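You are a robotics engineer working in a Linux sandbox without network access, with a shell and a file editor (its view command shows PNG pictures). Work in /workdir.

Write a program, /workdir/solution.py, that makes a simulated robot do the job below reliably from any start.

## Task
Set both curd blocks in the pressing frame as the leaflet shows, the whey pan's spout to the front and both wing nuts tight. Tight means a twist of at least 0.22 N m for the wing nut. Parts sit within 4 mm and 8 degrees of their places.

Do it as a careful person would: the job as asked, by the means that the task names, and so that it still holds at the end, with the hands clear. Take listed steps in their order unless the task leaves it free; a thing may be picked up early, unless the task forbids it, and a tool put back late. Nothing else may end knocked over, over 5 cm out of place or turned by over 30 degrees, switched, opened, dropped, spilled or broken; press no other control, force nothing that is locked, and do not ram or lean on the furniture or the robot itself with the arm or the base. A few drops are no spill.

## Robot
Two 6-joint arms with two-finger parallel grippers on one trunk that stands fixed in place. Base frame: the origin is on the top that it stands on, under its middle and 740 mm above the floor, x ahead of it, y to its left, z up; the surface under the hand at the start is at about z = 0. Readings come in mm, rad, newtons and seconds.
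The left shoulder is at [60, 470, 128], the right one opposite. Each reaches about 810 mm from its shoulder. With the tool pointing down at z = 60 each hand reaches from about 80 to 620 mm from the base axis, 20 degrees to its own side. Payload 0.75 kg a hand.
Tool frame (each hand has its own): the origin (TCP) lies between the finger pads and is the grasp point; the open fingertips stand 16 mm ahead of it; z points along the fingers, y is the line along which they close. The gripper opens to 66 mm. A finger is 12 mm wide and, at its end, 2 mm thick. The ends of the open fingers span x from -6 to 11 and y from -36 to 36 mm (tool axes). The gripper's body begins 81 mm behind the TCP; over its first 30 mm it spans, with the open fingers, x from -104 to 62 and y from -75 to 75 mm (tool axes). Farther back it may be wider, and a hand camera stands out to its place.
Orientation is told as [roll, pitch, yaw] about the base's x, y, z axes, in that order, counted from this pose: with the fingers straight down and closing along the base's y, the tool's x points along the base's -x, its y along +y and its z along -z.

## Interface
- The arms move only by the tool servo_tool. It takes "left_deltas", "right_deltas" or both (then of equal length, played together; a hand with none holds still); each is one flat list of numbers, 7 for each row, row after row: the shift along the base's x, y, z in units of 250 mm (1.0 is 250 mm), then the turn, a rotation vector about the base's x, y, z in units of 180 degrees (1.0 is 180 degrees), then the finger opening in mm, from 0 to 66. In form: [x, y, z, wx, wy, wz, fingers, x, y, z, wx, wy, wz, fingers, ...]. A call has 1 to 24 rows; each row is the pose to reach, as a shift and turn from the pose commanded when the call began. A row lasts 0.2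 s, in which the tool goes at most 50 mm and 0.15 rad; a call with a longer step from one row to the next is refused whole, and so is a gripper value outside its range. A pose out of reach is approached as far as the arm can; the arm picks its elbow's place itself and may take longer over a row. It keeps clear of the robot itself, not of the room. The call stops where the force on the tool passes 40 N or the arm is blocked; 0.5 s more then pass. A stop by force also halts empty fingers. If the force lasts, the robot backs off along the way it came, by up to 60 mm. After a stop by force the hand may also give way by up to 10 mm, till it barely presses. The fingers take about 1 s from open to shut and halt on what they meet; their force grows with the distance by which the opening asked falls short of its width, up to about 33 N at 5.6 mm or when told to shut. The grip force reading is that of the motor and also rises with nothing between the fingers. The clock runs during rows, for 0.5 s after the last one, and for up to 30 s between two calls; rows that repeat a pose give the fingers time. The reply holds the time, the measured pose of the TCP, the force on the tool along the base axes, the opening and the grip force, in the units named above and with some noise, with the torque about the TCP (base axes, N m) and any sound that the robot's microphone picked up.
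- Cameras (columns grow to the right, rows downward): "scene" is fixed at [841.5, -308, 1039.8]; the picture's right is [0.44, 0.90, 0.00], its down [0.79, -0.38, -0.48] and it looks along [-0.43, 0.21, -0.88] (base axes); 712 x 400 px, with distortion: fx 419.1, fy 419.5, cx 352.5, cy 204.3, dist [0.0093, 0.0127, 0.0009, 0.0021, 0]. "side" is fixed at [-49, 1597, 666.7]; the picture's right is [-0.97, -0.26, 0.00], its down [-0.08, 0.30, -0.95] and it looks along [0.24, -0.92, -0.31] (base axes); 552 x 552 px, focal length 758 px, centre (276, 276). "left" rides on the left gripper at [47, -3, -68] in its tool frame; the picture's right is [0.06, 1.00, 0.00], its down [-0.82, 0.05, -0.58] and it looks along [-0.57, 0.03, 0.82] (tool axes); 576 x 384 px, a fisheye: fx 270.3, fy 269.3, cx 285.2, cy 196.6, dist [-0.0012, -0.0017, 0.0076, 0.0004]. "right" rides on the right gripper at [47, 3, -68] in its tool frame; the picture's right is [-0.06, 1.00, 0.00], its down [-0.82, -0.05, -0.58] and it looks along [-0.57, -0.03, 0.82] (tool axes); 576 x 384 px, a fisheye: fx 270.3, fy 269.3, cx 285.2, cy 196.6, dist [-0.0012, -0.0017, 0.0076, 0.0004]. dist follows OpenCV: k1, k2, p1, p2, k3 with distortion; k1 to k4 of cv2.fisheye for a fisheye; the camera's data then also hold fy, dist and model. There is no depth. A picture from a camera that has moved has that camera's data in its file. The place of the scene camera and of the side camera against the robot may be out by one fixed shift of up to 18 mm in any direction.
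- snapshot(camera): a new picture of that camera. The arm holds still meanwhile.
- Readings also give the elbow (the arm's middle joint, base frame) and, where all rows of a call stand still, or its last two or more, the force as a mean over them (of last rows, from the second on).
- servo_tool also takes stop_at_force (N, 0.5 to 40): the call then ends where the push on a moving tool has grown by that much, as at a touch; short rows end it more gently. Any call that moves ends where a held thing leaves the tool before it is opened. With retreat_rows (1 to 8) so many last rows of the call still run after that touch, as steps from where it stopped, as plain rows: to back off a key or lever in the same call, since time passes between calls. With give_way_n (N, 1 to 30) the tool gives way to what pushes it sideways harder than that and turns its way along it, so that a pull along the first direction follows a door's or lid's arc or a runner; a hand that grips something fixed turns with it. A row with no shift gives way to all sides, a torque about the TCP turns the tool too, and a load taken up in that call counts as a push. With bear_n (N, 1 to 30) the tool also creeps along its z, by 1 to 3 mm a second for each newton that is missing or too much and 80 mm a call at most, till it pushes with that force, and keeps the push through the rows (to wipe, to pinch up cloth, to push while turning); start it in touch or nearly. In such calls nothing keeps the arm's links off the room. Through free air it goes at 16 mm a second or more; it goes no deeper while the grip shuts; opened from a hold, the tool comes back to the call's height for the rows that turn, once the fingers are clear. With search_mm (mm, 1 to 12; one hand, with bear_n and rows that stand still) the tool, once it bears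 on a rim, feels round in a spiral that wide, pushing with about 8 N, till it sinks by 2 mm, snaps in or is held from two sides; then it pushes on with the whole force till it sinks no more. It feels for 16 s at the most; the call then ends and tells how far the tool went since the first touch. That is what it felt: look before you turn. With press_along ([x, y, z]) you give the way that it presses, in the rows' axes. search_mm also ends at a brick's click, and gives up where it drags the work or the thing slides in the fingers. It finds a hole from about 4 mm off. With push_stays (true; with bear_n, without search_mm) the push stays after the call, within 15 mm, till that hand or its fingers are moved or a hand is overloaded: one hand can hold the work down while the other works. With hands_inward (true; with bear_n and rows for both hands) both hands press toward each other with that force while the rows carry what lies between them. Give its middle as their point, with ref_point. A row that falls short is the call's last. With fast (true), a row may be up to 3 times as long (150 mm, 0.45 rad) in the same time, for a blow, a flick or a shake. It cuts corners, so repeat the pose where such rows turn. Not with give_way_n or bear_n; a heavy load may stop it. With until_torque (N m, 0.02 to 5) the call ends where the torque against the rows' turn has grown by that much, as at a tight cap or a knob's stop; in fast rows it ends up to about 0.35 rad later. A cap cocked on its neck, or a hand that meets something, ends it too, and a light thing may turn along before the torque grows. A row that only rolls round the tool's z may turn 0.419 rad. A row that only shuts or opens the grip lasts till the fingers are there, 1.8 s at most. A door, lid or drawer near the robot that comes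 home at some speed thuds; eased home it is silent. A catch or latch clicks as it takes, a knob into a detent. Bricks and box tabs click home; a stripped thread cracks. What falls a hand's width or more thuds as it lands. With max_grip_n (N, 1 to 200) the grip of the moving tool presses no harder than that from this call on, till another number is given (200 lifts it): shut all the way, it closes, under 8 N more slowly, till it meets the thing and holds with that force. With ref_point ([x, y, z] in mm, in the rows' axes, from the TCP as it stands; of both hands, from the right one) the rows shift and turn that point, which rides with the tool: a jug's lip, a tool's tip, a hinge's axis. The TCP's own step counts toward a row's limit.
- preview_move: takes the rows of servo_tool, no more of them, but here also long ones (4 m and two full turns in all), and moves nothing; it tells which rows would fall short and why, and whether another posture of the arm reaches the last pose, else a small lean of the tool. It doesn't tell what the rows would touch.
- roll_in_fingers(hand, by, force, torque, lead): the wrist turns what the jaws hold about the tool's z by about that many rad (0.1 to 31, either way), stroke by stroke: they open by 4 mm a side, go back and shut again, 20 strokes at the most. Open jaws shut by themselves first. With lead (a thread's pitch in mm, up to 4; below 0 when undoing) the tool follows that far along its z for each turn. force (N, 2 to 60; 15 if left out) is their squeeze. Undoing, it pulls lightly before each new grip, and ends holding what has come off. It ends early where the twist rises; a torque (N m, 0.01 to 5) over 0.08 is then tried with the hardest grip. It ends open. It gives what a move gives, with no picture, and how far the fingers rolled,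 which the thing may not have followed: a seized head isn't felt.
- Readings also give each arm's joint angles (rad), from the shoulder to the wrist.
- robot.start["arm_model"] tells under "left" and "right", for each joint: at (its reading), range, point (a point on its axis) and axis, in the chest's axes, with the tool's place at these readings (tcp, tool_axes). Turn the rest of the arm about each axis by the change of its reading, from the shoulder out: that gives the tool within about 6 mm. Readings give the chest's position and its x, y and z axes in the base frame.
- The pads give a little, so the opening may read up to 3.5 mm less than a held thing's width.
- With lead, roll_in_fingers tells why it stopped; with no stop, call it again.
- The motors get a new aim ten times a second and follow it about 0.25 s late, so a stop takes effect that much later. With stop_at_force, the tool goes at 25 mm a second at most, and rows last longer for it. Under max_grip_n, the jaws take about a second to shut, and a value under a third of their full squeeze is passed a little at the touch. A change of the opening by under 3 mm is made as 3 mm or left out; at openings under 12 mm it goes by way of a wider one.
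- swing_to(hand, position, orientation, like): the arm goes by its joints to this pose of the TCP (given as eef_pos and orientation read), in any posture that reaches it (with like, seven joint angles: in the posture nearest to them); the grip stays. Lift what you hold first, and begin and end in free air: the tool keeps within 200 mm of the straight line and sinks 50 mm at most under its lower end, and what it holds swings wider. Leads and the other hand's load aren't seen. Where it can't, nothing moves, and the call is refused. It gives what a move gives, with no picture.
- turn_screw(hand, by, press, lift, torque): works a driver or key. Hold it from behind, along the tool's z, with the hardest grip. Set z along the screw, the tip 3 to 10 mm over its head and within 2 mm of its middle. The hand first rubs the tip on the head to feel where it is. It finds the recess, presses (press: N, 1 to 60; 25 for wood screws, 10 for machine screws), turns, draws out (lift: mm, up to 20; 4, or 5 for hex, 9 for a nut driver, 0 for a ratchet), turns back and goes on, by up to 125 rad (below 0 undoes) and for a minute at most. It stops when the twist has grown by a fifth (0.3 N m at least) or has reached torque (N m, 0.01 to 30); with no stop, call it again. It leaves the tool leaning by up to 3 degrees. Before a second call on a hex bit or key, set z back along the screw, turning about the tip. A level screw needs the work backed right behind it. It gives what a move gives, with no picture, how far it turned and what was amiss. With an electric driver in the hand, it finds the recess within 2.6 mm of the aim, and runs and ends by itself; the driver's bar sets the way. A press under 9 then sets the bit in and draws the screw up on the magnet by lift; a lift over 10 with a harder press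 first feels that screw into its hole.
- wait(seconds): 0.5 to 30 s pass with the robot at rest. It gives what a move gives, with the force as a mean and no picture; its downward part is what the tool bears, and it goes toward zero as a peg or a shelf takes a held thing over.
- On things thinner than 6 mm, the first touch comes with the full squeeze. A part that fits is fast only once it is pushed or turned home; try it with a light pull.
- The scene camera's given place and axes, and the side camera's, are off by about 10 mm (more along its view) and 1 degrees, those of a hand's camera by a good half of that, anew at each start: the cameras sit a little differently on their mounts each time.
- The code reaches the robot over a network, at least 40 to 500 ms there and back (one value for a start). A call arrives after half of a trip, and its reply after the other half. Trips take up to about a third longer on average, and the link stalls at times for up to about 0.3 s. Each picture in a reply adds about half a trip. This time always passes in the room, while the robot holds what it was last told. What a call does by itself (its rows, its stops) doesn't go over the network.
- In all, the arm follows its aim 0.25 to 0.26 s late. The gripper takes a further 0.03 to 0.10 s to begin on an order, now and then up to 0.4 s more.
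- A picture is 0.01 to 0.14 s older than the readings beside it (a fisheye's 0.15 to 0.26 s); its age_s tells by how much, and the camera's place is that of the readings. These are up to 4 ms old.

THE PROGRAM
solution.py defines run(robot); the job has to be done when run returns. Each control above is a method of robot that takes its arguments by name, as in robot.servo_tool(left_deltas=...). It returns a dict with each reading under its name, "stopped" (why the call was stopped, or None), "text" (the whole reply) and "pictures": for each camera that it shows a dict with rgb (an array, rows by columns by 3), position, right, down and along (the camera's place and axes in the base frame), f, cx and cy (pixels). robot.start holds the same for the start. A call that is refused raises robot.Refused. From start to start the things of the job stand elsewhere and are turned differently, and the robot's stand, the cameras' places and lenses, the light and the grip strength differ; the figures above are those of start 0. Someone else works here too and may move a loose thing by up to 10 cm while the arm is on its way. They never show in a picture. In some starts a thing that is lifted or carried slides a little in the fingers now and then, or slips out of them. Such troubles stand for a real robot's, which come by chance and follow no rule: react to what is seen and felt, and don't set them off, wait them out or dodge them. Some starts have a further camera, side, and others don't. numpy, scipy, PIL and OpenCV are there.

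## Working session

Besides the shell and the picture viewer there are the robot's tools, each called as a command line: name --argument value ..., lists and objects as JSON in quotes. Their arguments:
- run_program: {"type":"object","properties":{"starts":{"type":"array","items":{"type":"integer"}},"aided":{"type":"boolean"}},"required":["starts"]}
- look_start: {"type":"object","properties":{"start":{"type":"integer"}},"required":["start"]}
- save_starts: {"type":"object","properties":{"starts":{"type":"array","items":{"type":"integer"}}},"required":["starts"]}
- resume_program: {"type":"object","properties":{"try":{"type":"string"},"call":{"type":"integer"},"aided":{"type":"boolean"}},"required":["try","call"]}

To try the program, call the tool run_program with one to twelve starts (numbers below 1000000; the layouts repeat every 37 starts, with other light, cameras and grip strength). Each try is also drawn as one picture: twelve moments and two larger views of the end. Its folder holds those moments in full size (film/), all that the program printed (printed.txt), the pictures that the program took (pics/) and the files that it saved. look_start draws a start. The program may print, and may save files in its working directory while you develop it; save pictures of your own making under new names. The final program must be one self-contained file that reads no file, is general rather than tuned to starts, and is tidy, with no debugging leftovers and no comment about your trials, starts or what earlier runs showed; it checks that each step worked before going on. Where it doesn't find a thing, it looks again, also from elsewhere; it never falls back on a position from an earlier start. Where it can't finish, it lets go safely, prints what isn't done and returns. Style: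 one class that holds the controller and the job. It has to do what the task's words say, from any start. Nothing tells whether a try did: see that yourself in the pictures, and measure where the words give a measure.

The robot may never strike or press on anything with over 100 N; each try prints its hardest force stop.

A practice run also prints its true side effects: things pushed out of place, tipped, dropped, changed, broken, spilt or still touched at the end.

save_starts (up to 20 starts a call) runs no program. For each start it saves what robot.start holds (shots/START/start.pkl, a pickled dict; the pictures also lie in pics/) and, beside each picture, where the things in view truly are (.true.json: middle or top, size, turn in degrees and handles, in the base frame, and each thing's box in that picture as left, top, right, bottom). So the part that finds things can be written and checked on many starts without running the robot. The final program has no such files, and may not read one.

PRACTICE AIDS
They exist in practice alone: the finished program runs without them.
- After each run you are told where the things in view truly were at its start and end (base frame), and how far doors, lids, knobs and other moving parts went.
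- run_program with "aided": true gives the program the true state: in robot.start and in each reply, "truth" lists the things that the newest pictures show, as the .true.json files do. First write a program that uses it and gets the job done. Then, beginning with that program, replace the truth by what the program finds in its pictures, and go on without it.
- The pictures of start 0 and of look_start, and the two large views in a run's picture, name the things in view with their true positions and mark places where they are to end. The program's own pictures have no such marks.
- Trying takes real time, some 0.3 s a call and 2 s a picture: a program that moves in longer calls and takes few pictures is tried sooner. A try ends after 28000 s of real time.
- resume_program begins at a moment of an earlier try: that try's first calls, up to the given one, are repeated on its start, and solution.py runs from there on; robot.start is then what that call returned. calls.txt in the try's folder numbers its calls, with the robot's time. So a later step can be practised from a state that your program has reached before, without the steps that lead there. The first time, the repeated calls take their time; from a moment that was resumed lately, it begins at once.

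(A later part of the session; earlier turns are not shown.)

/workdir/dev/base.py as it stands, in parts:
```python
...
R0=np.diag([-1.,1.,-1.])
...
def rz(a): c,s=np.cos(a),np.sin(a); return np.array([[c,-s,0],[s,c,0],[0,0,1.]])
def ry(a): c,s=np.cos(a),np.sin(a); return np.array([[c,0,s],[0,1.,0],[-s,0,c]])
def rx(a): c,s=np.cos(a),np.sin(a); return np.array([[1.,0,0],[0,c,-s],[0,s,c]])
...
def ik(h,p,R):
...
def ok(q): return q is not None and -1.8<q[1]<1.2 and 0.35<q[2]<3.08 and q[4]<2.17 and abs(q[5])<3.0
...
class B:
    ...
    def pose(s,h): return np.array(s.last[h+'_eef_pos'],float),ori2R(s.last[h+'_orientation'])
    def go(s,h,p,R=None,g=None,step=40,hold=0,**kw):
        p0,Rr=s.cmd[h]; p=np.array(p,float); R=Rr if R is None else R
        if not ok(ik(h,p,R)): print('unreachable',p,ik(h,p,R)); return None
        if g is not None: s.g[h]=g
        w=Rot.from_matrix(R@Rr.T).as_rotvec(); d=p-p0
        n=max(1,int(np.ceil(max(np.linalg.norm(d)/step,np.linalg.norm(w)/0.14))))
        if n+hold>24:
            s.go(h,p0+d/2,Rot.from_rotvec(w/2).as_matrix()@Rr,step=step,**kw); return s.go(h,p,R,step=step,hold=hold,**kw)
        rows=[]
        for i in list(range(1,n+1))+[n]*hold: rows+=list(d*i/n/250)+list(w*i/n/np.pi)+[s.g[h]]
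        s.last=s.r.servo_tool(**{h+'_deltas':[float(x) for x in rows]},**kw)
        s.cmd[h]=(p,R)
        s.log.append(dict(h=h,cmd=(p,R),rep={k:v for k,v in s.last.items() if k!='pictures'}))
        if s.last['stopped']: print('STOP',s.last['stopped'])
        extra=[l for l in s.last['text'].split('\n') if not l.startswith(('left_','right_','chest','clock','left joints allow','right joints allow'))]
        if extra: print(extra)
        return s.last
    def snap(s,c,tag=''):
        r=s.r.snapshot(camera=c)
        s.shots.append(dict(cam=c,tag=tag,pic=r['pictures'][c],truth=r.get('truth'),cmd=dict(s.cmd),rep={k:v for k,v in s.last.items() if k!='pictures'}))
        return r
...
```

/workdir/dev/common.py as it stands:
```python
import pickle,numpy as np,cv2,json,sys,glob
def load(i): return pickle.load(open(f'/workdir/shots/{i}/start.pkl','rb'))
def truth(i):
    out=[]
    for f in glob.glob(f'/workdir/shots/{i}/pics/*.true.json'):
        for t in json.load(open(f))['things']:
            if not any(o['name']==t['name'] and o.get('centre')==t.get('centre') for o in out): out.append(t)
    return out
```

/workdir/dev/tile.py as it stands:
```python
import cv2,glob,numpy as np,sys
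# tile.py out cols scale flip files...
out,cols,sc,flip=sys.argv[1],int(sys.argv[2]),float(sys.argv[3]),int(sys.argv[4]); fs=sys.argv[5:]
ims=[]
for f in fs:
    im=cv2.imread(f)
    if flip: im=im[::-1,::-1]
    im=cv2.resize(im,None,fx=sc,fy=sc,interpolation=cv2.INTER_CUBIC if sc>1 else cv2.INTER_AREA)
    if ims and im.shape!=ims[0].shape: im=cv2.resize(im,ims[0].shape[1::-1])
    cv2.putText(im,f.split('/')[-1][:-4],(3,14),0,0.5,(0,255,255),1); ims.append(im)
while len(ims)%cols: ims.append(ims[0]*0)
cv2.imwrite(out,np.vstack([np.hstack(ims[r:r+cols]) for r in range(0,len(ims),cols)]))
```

View /workdir/tmp/a.png

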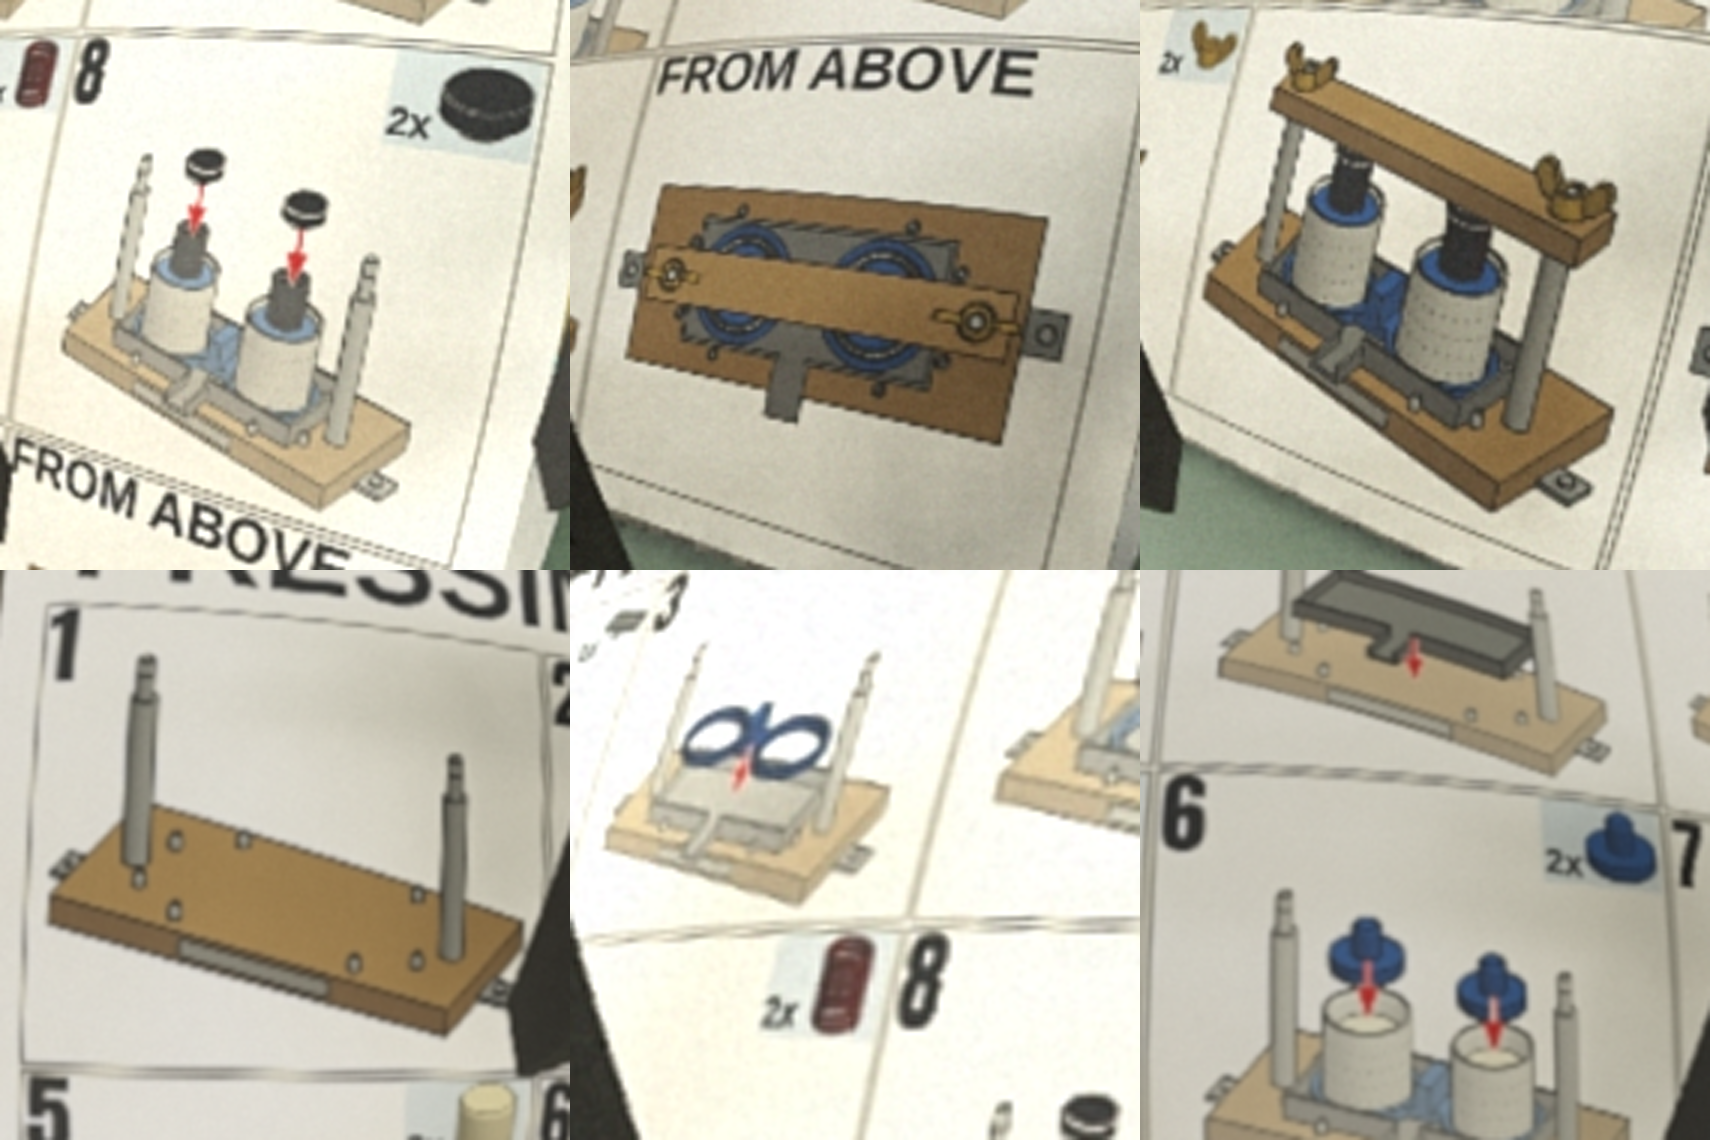

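run_program --starts '[0]' --aided true

```text
start 0: the program ran to its end; ended at 65 s after 54 calls; force stops 0; side effects: none; picture: runs/006_start0/film.png
truly, at the start (base frame, mm): whey pan middle [269.0, 236.0, 9.0], turned -96.0 degrees; mould guide middle [424.0, 214.0, 15.0], turned 63.0 degrees; baby mould middle [462.0, -181.0, 33.0], turned 122.0 degrees; curd block middle [348.0, -289.0, 23.0], turned -72.0 degrees; mould follower middle [678.0, -317.0, 18.0], turned -125.0 degrees; press spring middle [270.0, -559.0, 20.0], turned 52.0 degrees; spring pad middle [258.0, -12.0, 9.0], turned 103.0 degrees; baby mould middle [503.0, -342.0, 33.0], turned -9.0 degrees; curd block middle [425.0, -328.0, 23.0], turned -92.0 degrees; mould follower middle [150.0, -351.0, 18.0], turned 15.0 degrees; press spring middle [439.0, -410.0, 20.0], turned 47.0 degrees; spring pad middle [281.0, 426.0, 9.0], turned -151.0 degrees; pressing bar middle [469.0, 384.0, 9.0], turned 2.0 degrees; wing nut middle [218.0, -244.0, 13.0], turned -81.0 degrees; wing nut middle [266.0, -344.0, 13.0], turned -109.0 degrees; leaflet middle [664.0, 49.0, 133.0], turned -95.0 degrees
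truly, at the end (base frame, mm): whey pan middle [269.0, 236.0, 9.0], turned -96.0 degrees; mould guide middle [424.0, 214.0, 15.0], turned 63.0 degrees; baby mould middle [462.0, -181.0, 33.0], turned 122.0 degrees; curd block middle [348.0, -289.0, 23.0], turned -72.0 degrees; mould follower middle [678.0, -317.0, 18.0], turned -125.0 degrees; press spring middle [270.0, -559.0, 20.0], turned 52.0 degrees; spring pad middle [258.0, -12.0, 9.0], turned 103.0 degrees; baby mould middle [503.0, -342.0, 33.0], turned -9.0 degrees; curd block middle [425.0, -328.0, 23.0], turned -92.0 degrees; mould follower middle [150.0, -351.0, 18.0], turned 15.0 degrees; press spring middle [439.0, -410.0, 20.0], turned 47.0 degrees; spring pad middle [281.0, 426.0, 9.0], turned -151.0 degrees; pressing bar middle [469.0, 384.0, 9.0], turned 2.0 degrees; wing nut middle [218.0, -244.0, 13.0], turned -81.0 degrees; wing nut middle [266.0, -344.0, 13.0], turned -109.0 degrees; leaflet middle [664.0, 49.0, 133.0], turned -95.0 degrees
```

```bash
cd /workdir; L=($(ls runs/006_start0/pics/*.png | grep -v 000_)); echo ${#L[@]}; python3 dev/tile.py tmp/a.png 3 1.1 1 ${L[@]:0:12};  python3 dev/tile.py tmp/b.png 3 1.1 1 ${L[@]:12}
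```

```text
22
```

View /workdir/tmp/a.png

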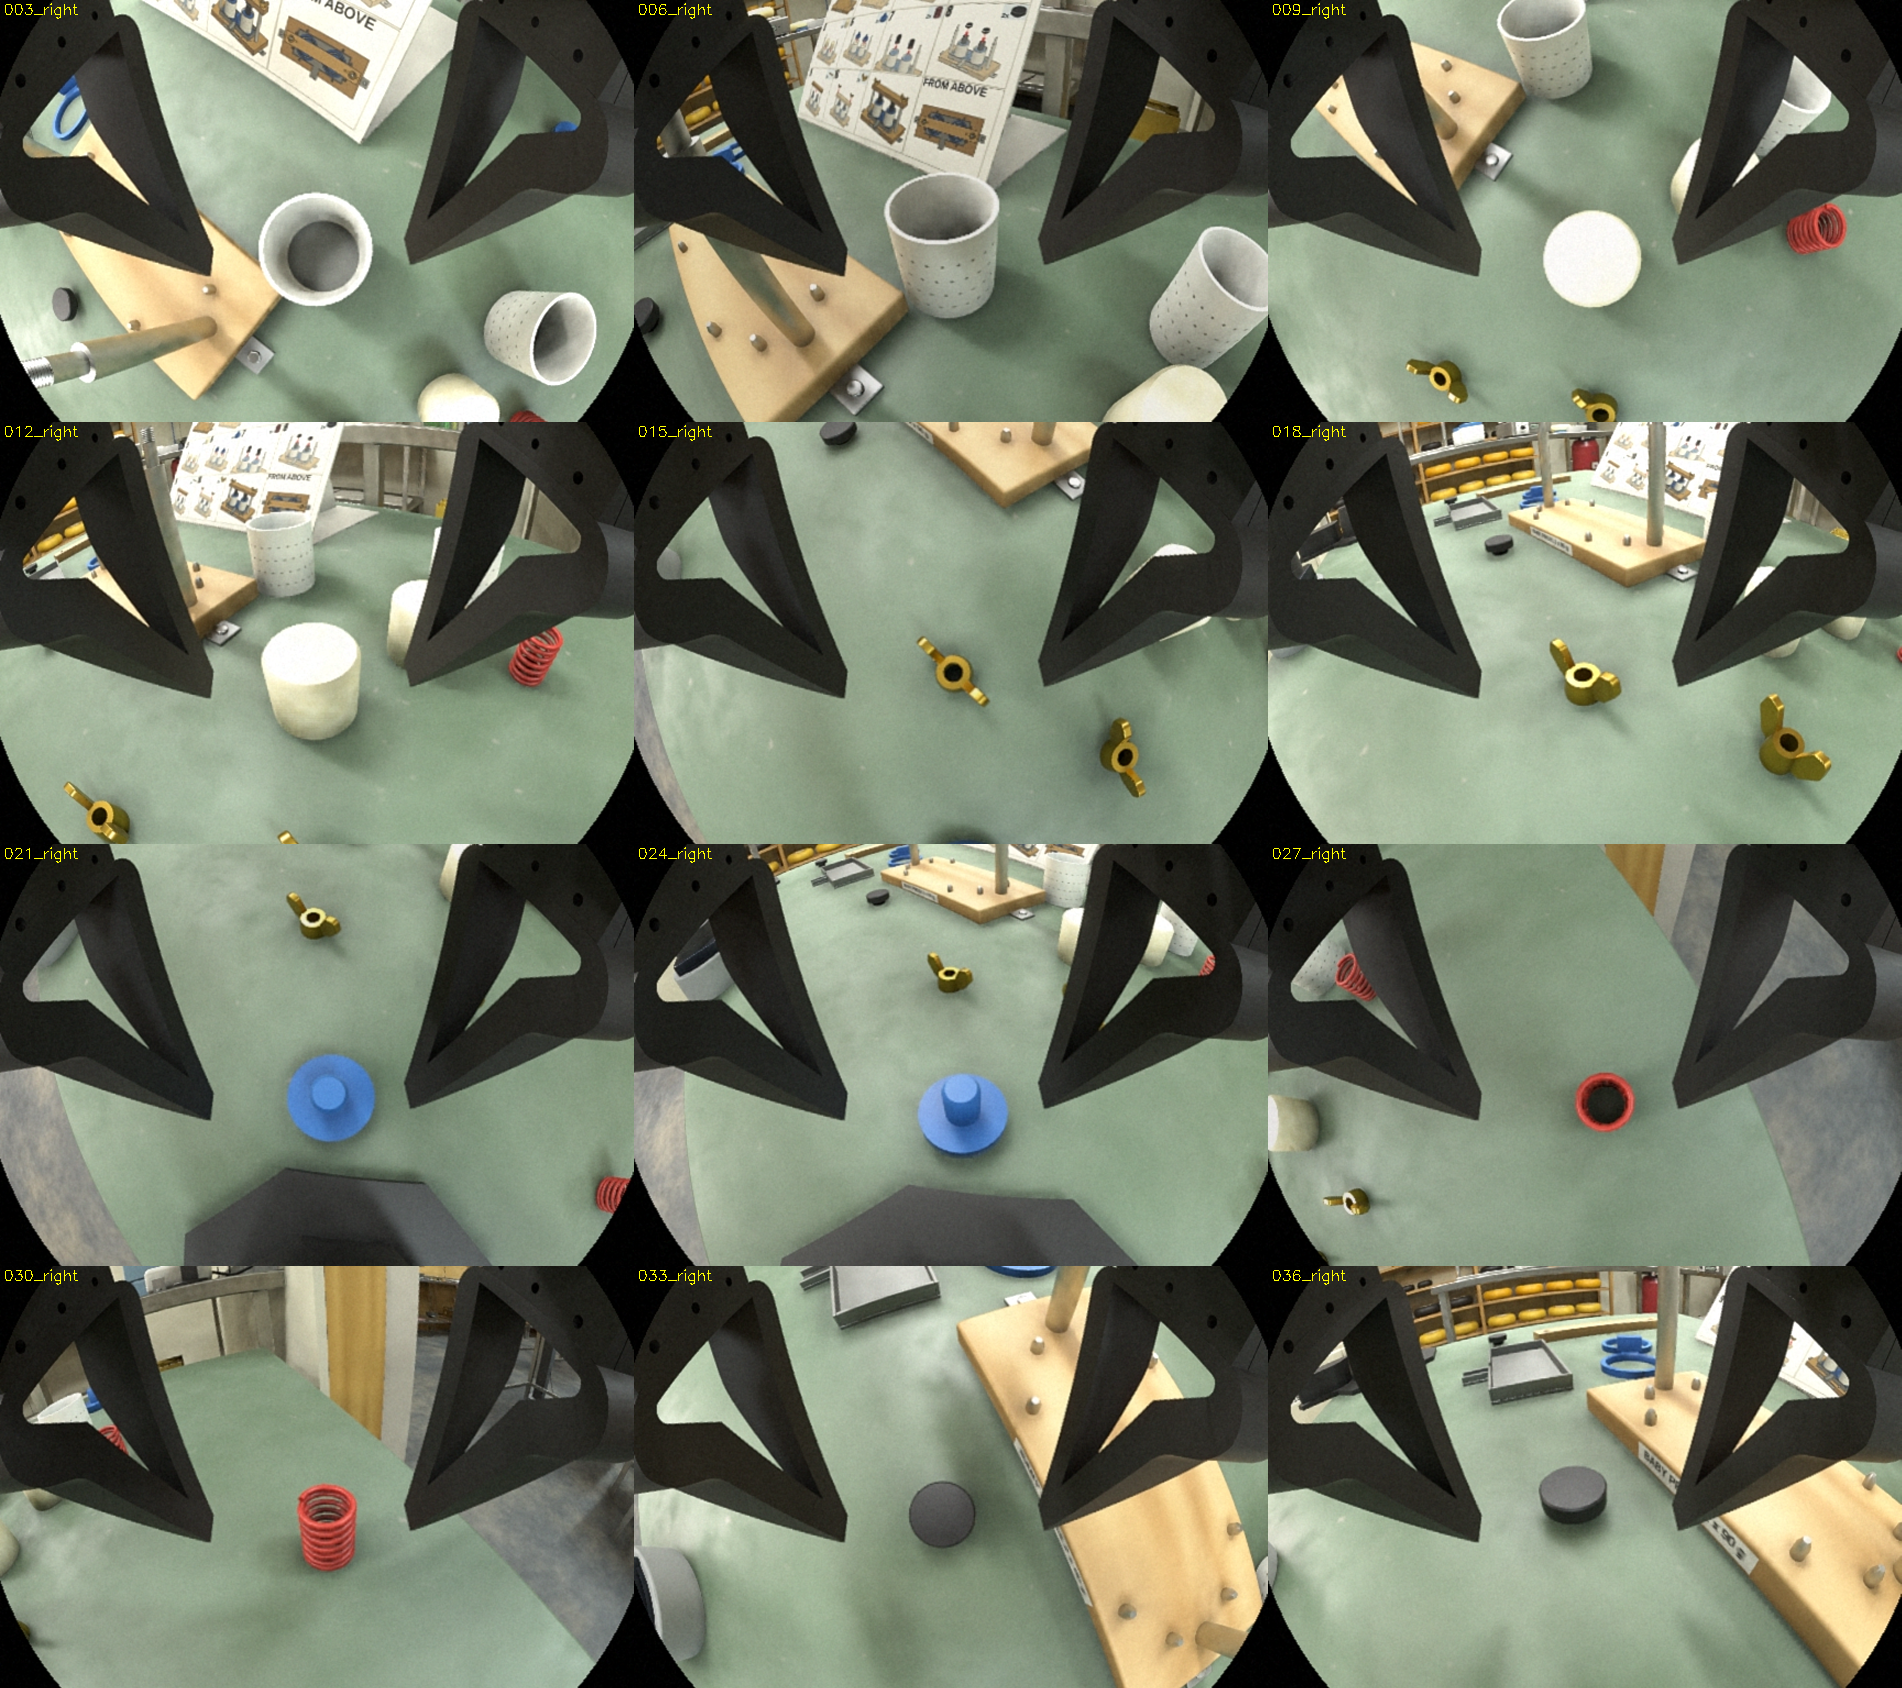

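View /workdir/tmp/b.png

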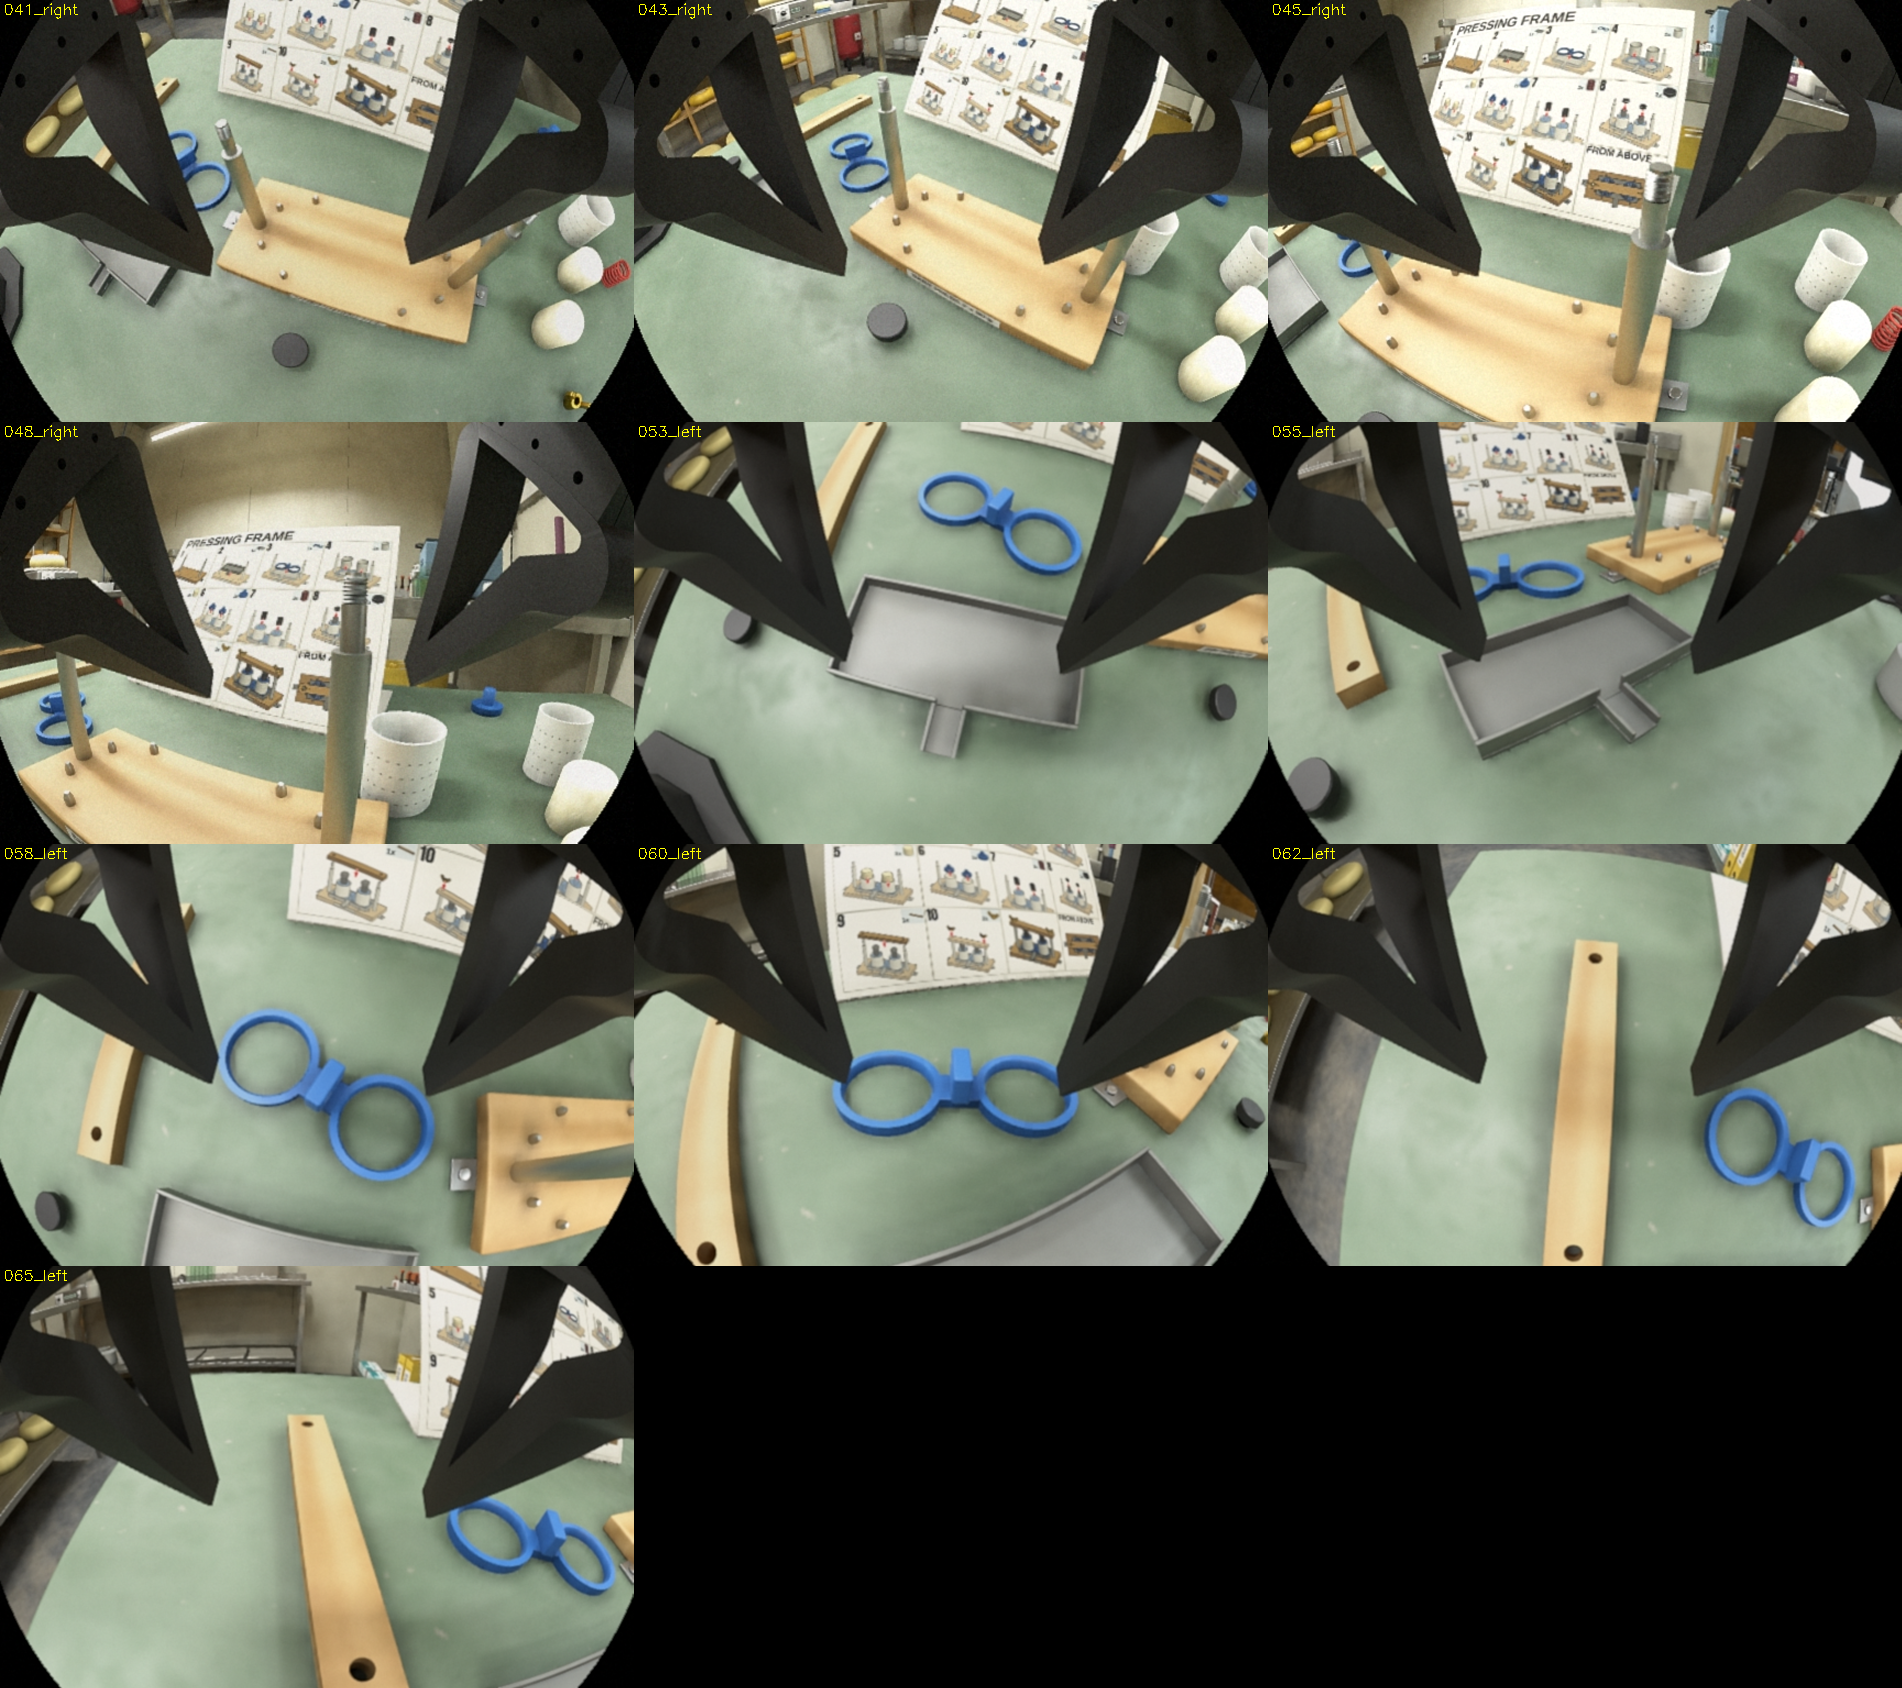

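```bash
cd /workdir/dev; cat >> common.py <<'E'
np.set_printoptions(precision=3,suppress=True,linewidth=170)
from scipy.spatial.transform import Rotation as Rot
def camR(p):
    R=np.array([p['right'],p['down'],p['along']],float).T
    u,_,v=np.linalg.svd(R); return u@v
def projc(p,X):
    x,y,z=X[...,0],X[...,1],X[...,2]
    fy=p.get('fy',p['f']); k=p.get('dist',np.zeros(5))
    if p.get('model')=='fisheye':
        r=np.hypot(x,y)+1e-9; t=np.arctan2(r,z); t2=t*t
        s=t*(1+t2*(k[0]+t2*(k[1]+t2*(k[2]+t2*k[3]))))/r
        a,b=x*s,y*s
    else:
        z=np.maximum(z,1e-3);a,b=x/z,y/z; r2=np.minimum(a*a+b*b,4); s=1+r2*(k[0]+r2*(k[1]+r2*k[4]))
        a,b=a*s+2*k[2]*a*b+k[3]*(r2+2*a*a),b*s+k[2]*(r2+2*b*b)+2*k[3]*a*b
    return np.stack([p['f']*a+p['cx'],fy*b+p['cy']],-1)
def proj(p,X): return projc(p,(np.asarray(X,float)-p['position'])@camR(p))
def topdown(p,z=0,res=2.,xr=(-50,800),yr=(-700,700)):
    xs=np.arange(xr[1],xr[0],-res);ys=np.arange(yr[1],yr[0],-res)
    X=np.stack([*np.meshgrid(xs,ys,indexing='ij'),np.full((len(xs),len(ys)),z)],-1)
    uv=proj(p,X).astype(np.float32)
    return cv2.remap(p['rgb'],uv[...,0],uv[...,1],cv2.INTER_LINEAR)
def save(n,im): cv2.imwrite('/workdir/tmp/'+n+'.png',np.ascontiguousarray(im[:,:,::-1]) if im.ndim==3 else im)
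def tile(ims,cols):
    ims=list(ims)
    while len(ims)%cols: ims.append(ims[0]*0)
    return np.vstack([np.hstack(ims[r:r+cols]) for r in range(0,len(ims),cols)])
E
cat > t1.py <<'E'
from common import *
ims=[]
for i in range(37):
    p=load(i)['pictures']['scene']
    im=topdown(p,20,2.,(200,600),(-250,250))
    for x in range(200,600,50): cv2.line(im,(0,(600-x)//2),(8,(600-x)//2),(255,255,0),2 if x%100==0 else 1)
    cv2.drawMarker(im,(125,125),(255,0,0),0,10)
    cv2.putText(im,str(i),(15,20),0,0.6,(255,255,0),2); ims.append(im)
save('a',tile(ims,7))
E
python3 t1.py
```

```text
(no output)
```

View /workdir/tmp/a.png

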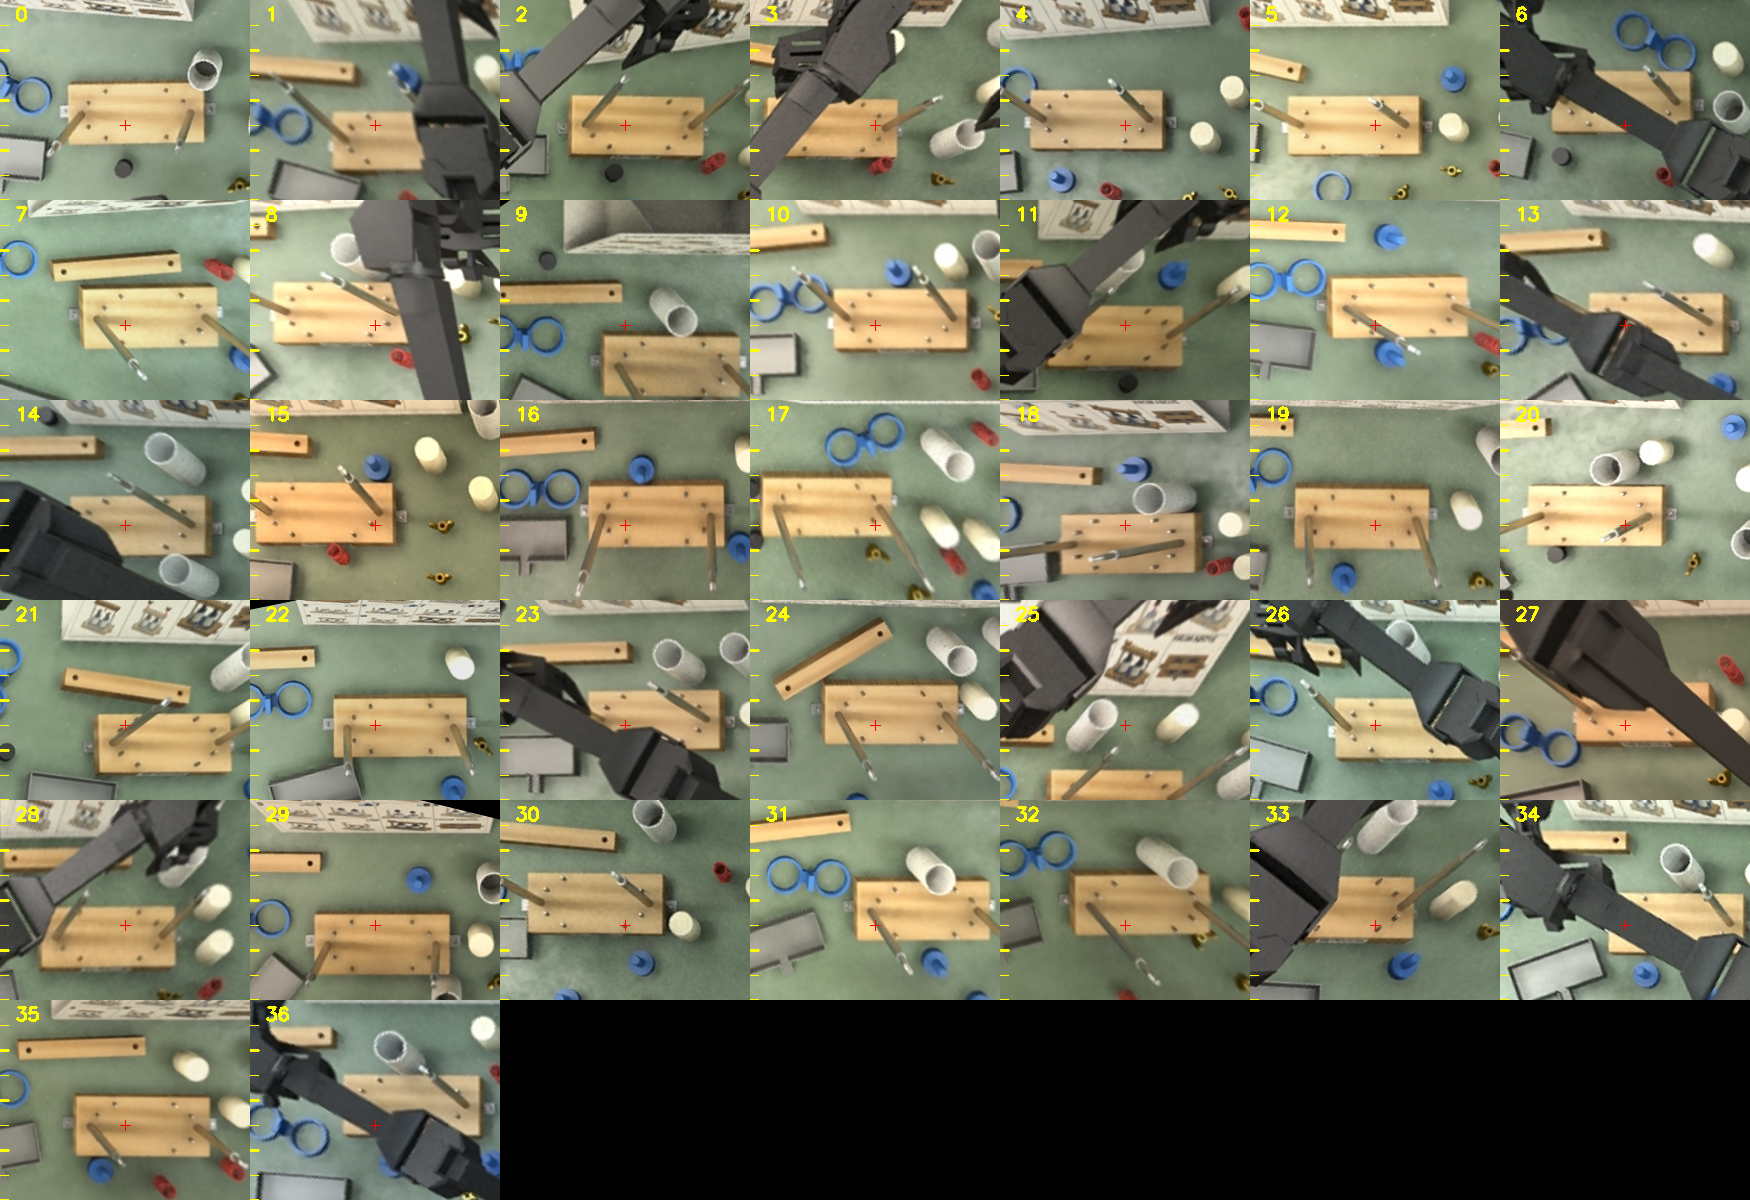

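```bash
cd /workdir; cat > dev/ex1.py <<'E'
def look(b,h,t,dist,ph,pitch,tag='',ray=(-0.42,0,0.907),roll=0):
    R=rz(ph)@ry(pitch)@rx(roll)@R0
    al=R@np.array(ray)
    cam=np.array(t,float)-al*dist
    p=cam-R@np.array([47,0,-68])
    if p[2]<190 and p[0]>200 and abs(p[1])<260: print('low',p); return
    if b.go(h,p,R,hold=2): b.snap(h,tag)
def run(robot):
    b=B(robot)
    rng=np.random.default_rng(1)
    b.go('left',[300,400,300]);b.go('right',[300,-400,300])
    for h,s in (('right',1),('left',-1)):
        b.go(h,[400,-s*400,150],rz(0)@ry(0.5)@R0)
        for g in (66,45,25,0):
            b.go(h,b.cmd[h][0],g=g,hold=6); b.snap(h,'finger')
        b.go(h,[300,-s*300,280],R0,g=66)
        n=0
        while n<16:
            t=np.array([370,0,20.])+rng.uniform(-1,1,3)*[40,60,0]
            ph=s*rng.uniform(-0.6,2.0);pitch=rng.uniform(-0.6,0.35);roll=rng.uniform(-.3,.3);dist=rng.uniform(260,380)
            R=rz(ph)@ry(pitch)@rx(roll)@R0
            p=t-R@np.array([-0.42,0,0.907])*dist-R@np.array([47,0,-68])
            if p[2]<195 or p[0]>450 or p[0]<190 or not ok(ik(h,p,R)): continue
            look(b,h,t,dist,ph,pitch,'base',roll=roll); n+=1
        b.go(h,[330,-s*100,200],rz(s*0.9)@ry(-0.3)@R0,hold=3)
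        for d in [(1,0,0),(1,0,0),(1,0,0),(2,0,0),(-2,0,0),(-2,0,0),(-2,0,0),(-2,0,0),(-2,0,0),(0,2,0),(0,2,0),(0,2,0),(0,-2,0),(0,-2,0),(0,-2,0),(0,-2,0),(0,0,2),(0,0,2),(0,0,2),(0,0,2),(0,0,2),(0,0,-2),(0,0,-2),(0,0,-2),(0,0,-2),(0,0,-2),(0,0,-2),(0,0,-2)]:
            b.go(h,b.cmd[h][0]+d,hold=1)
            if h=='right': print(d,b.pose(h)[0],b.pose(h)[0]-b.cmd[h][0],np.array(b.last[h+'_joint angles']),b.last[h+'_wrist_force'])
        b.go(h,[300,-s*400,300],R0)
    b.save()
E
cat dev/base.py dev/ex1.py > solution.py
```

```text
(no output)
```

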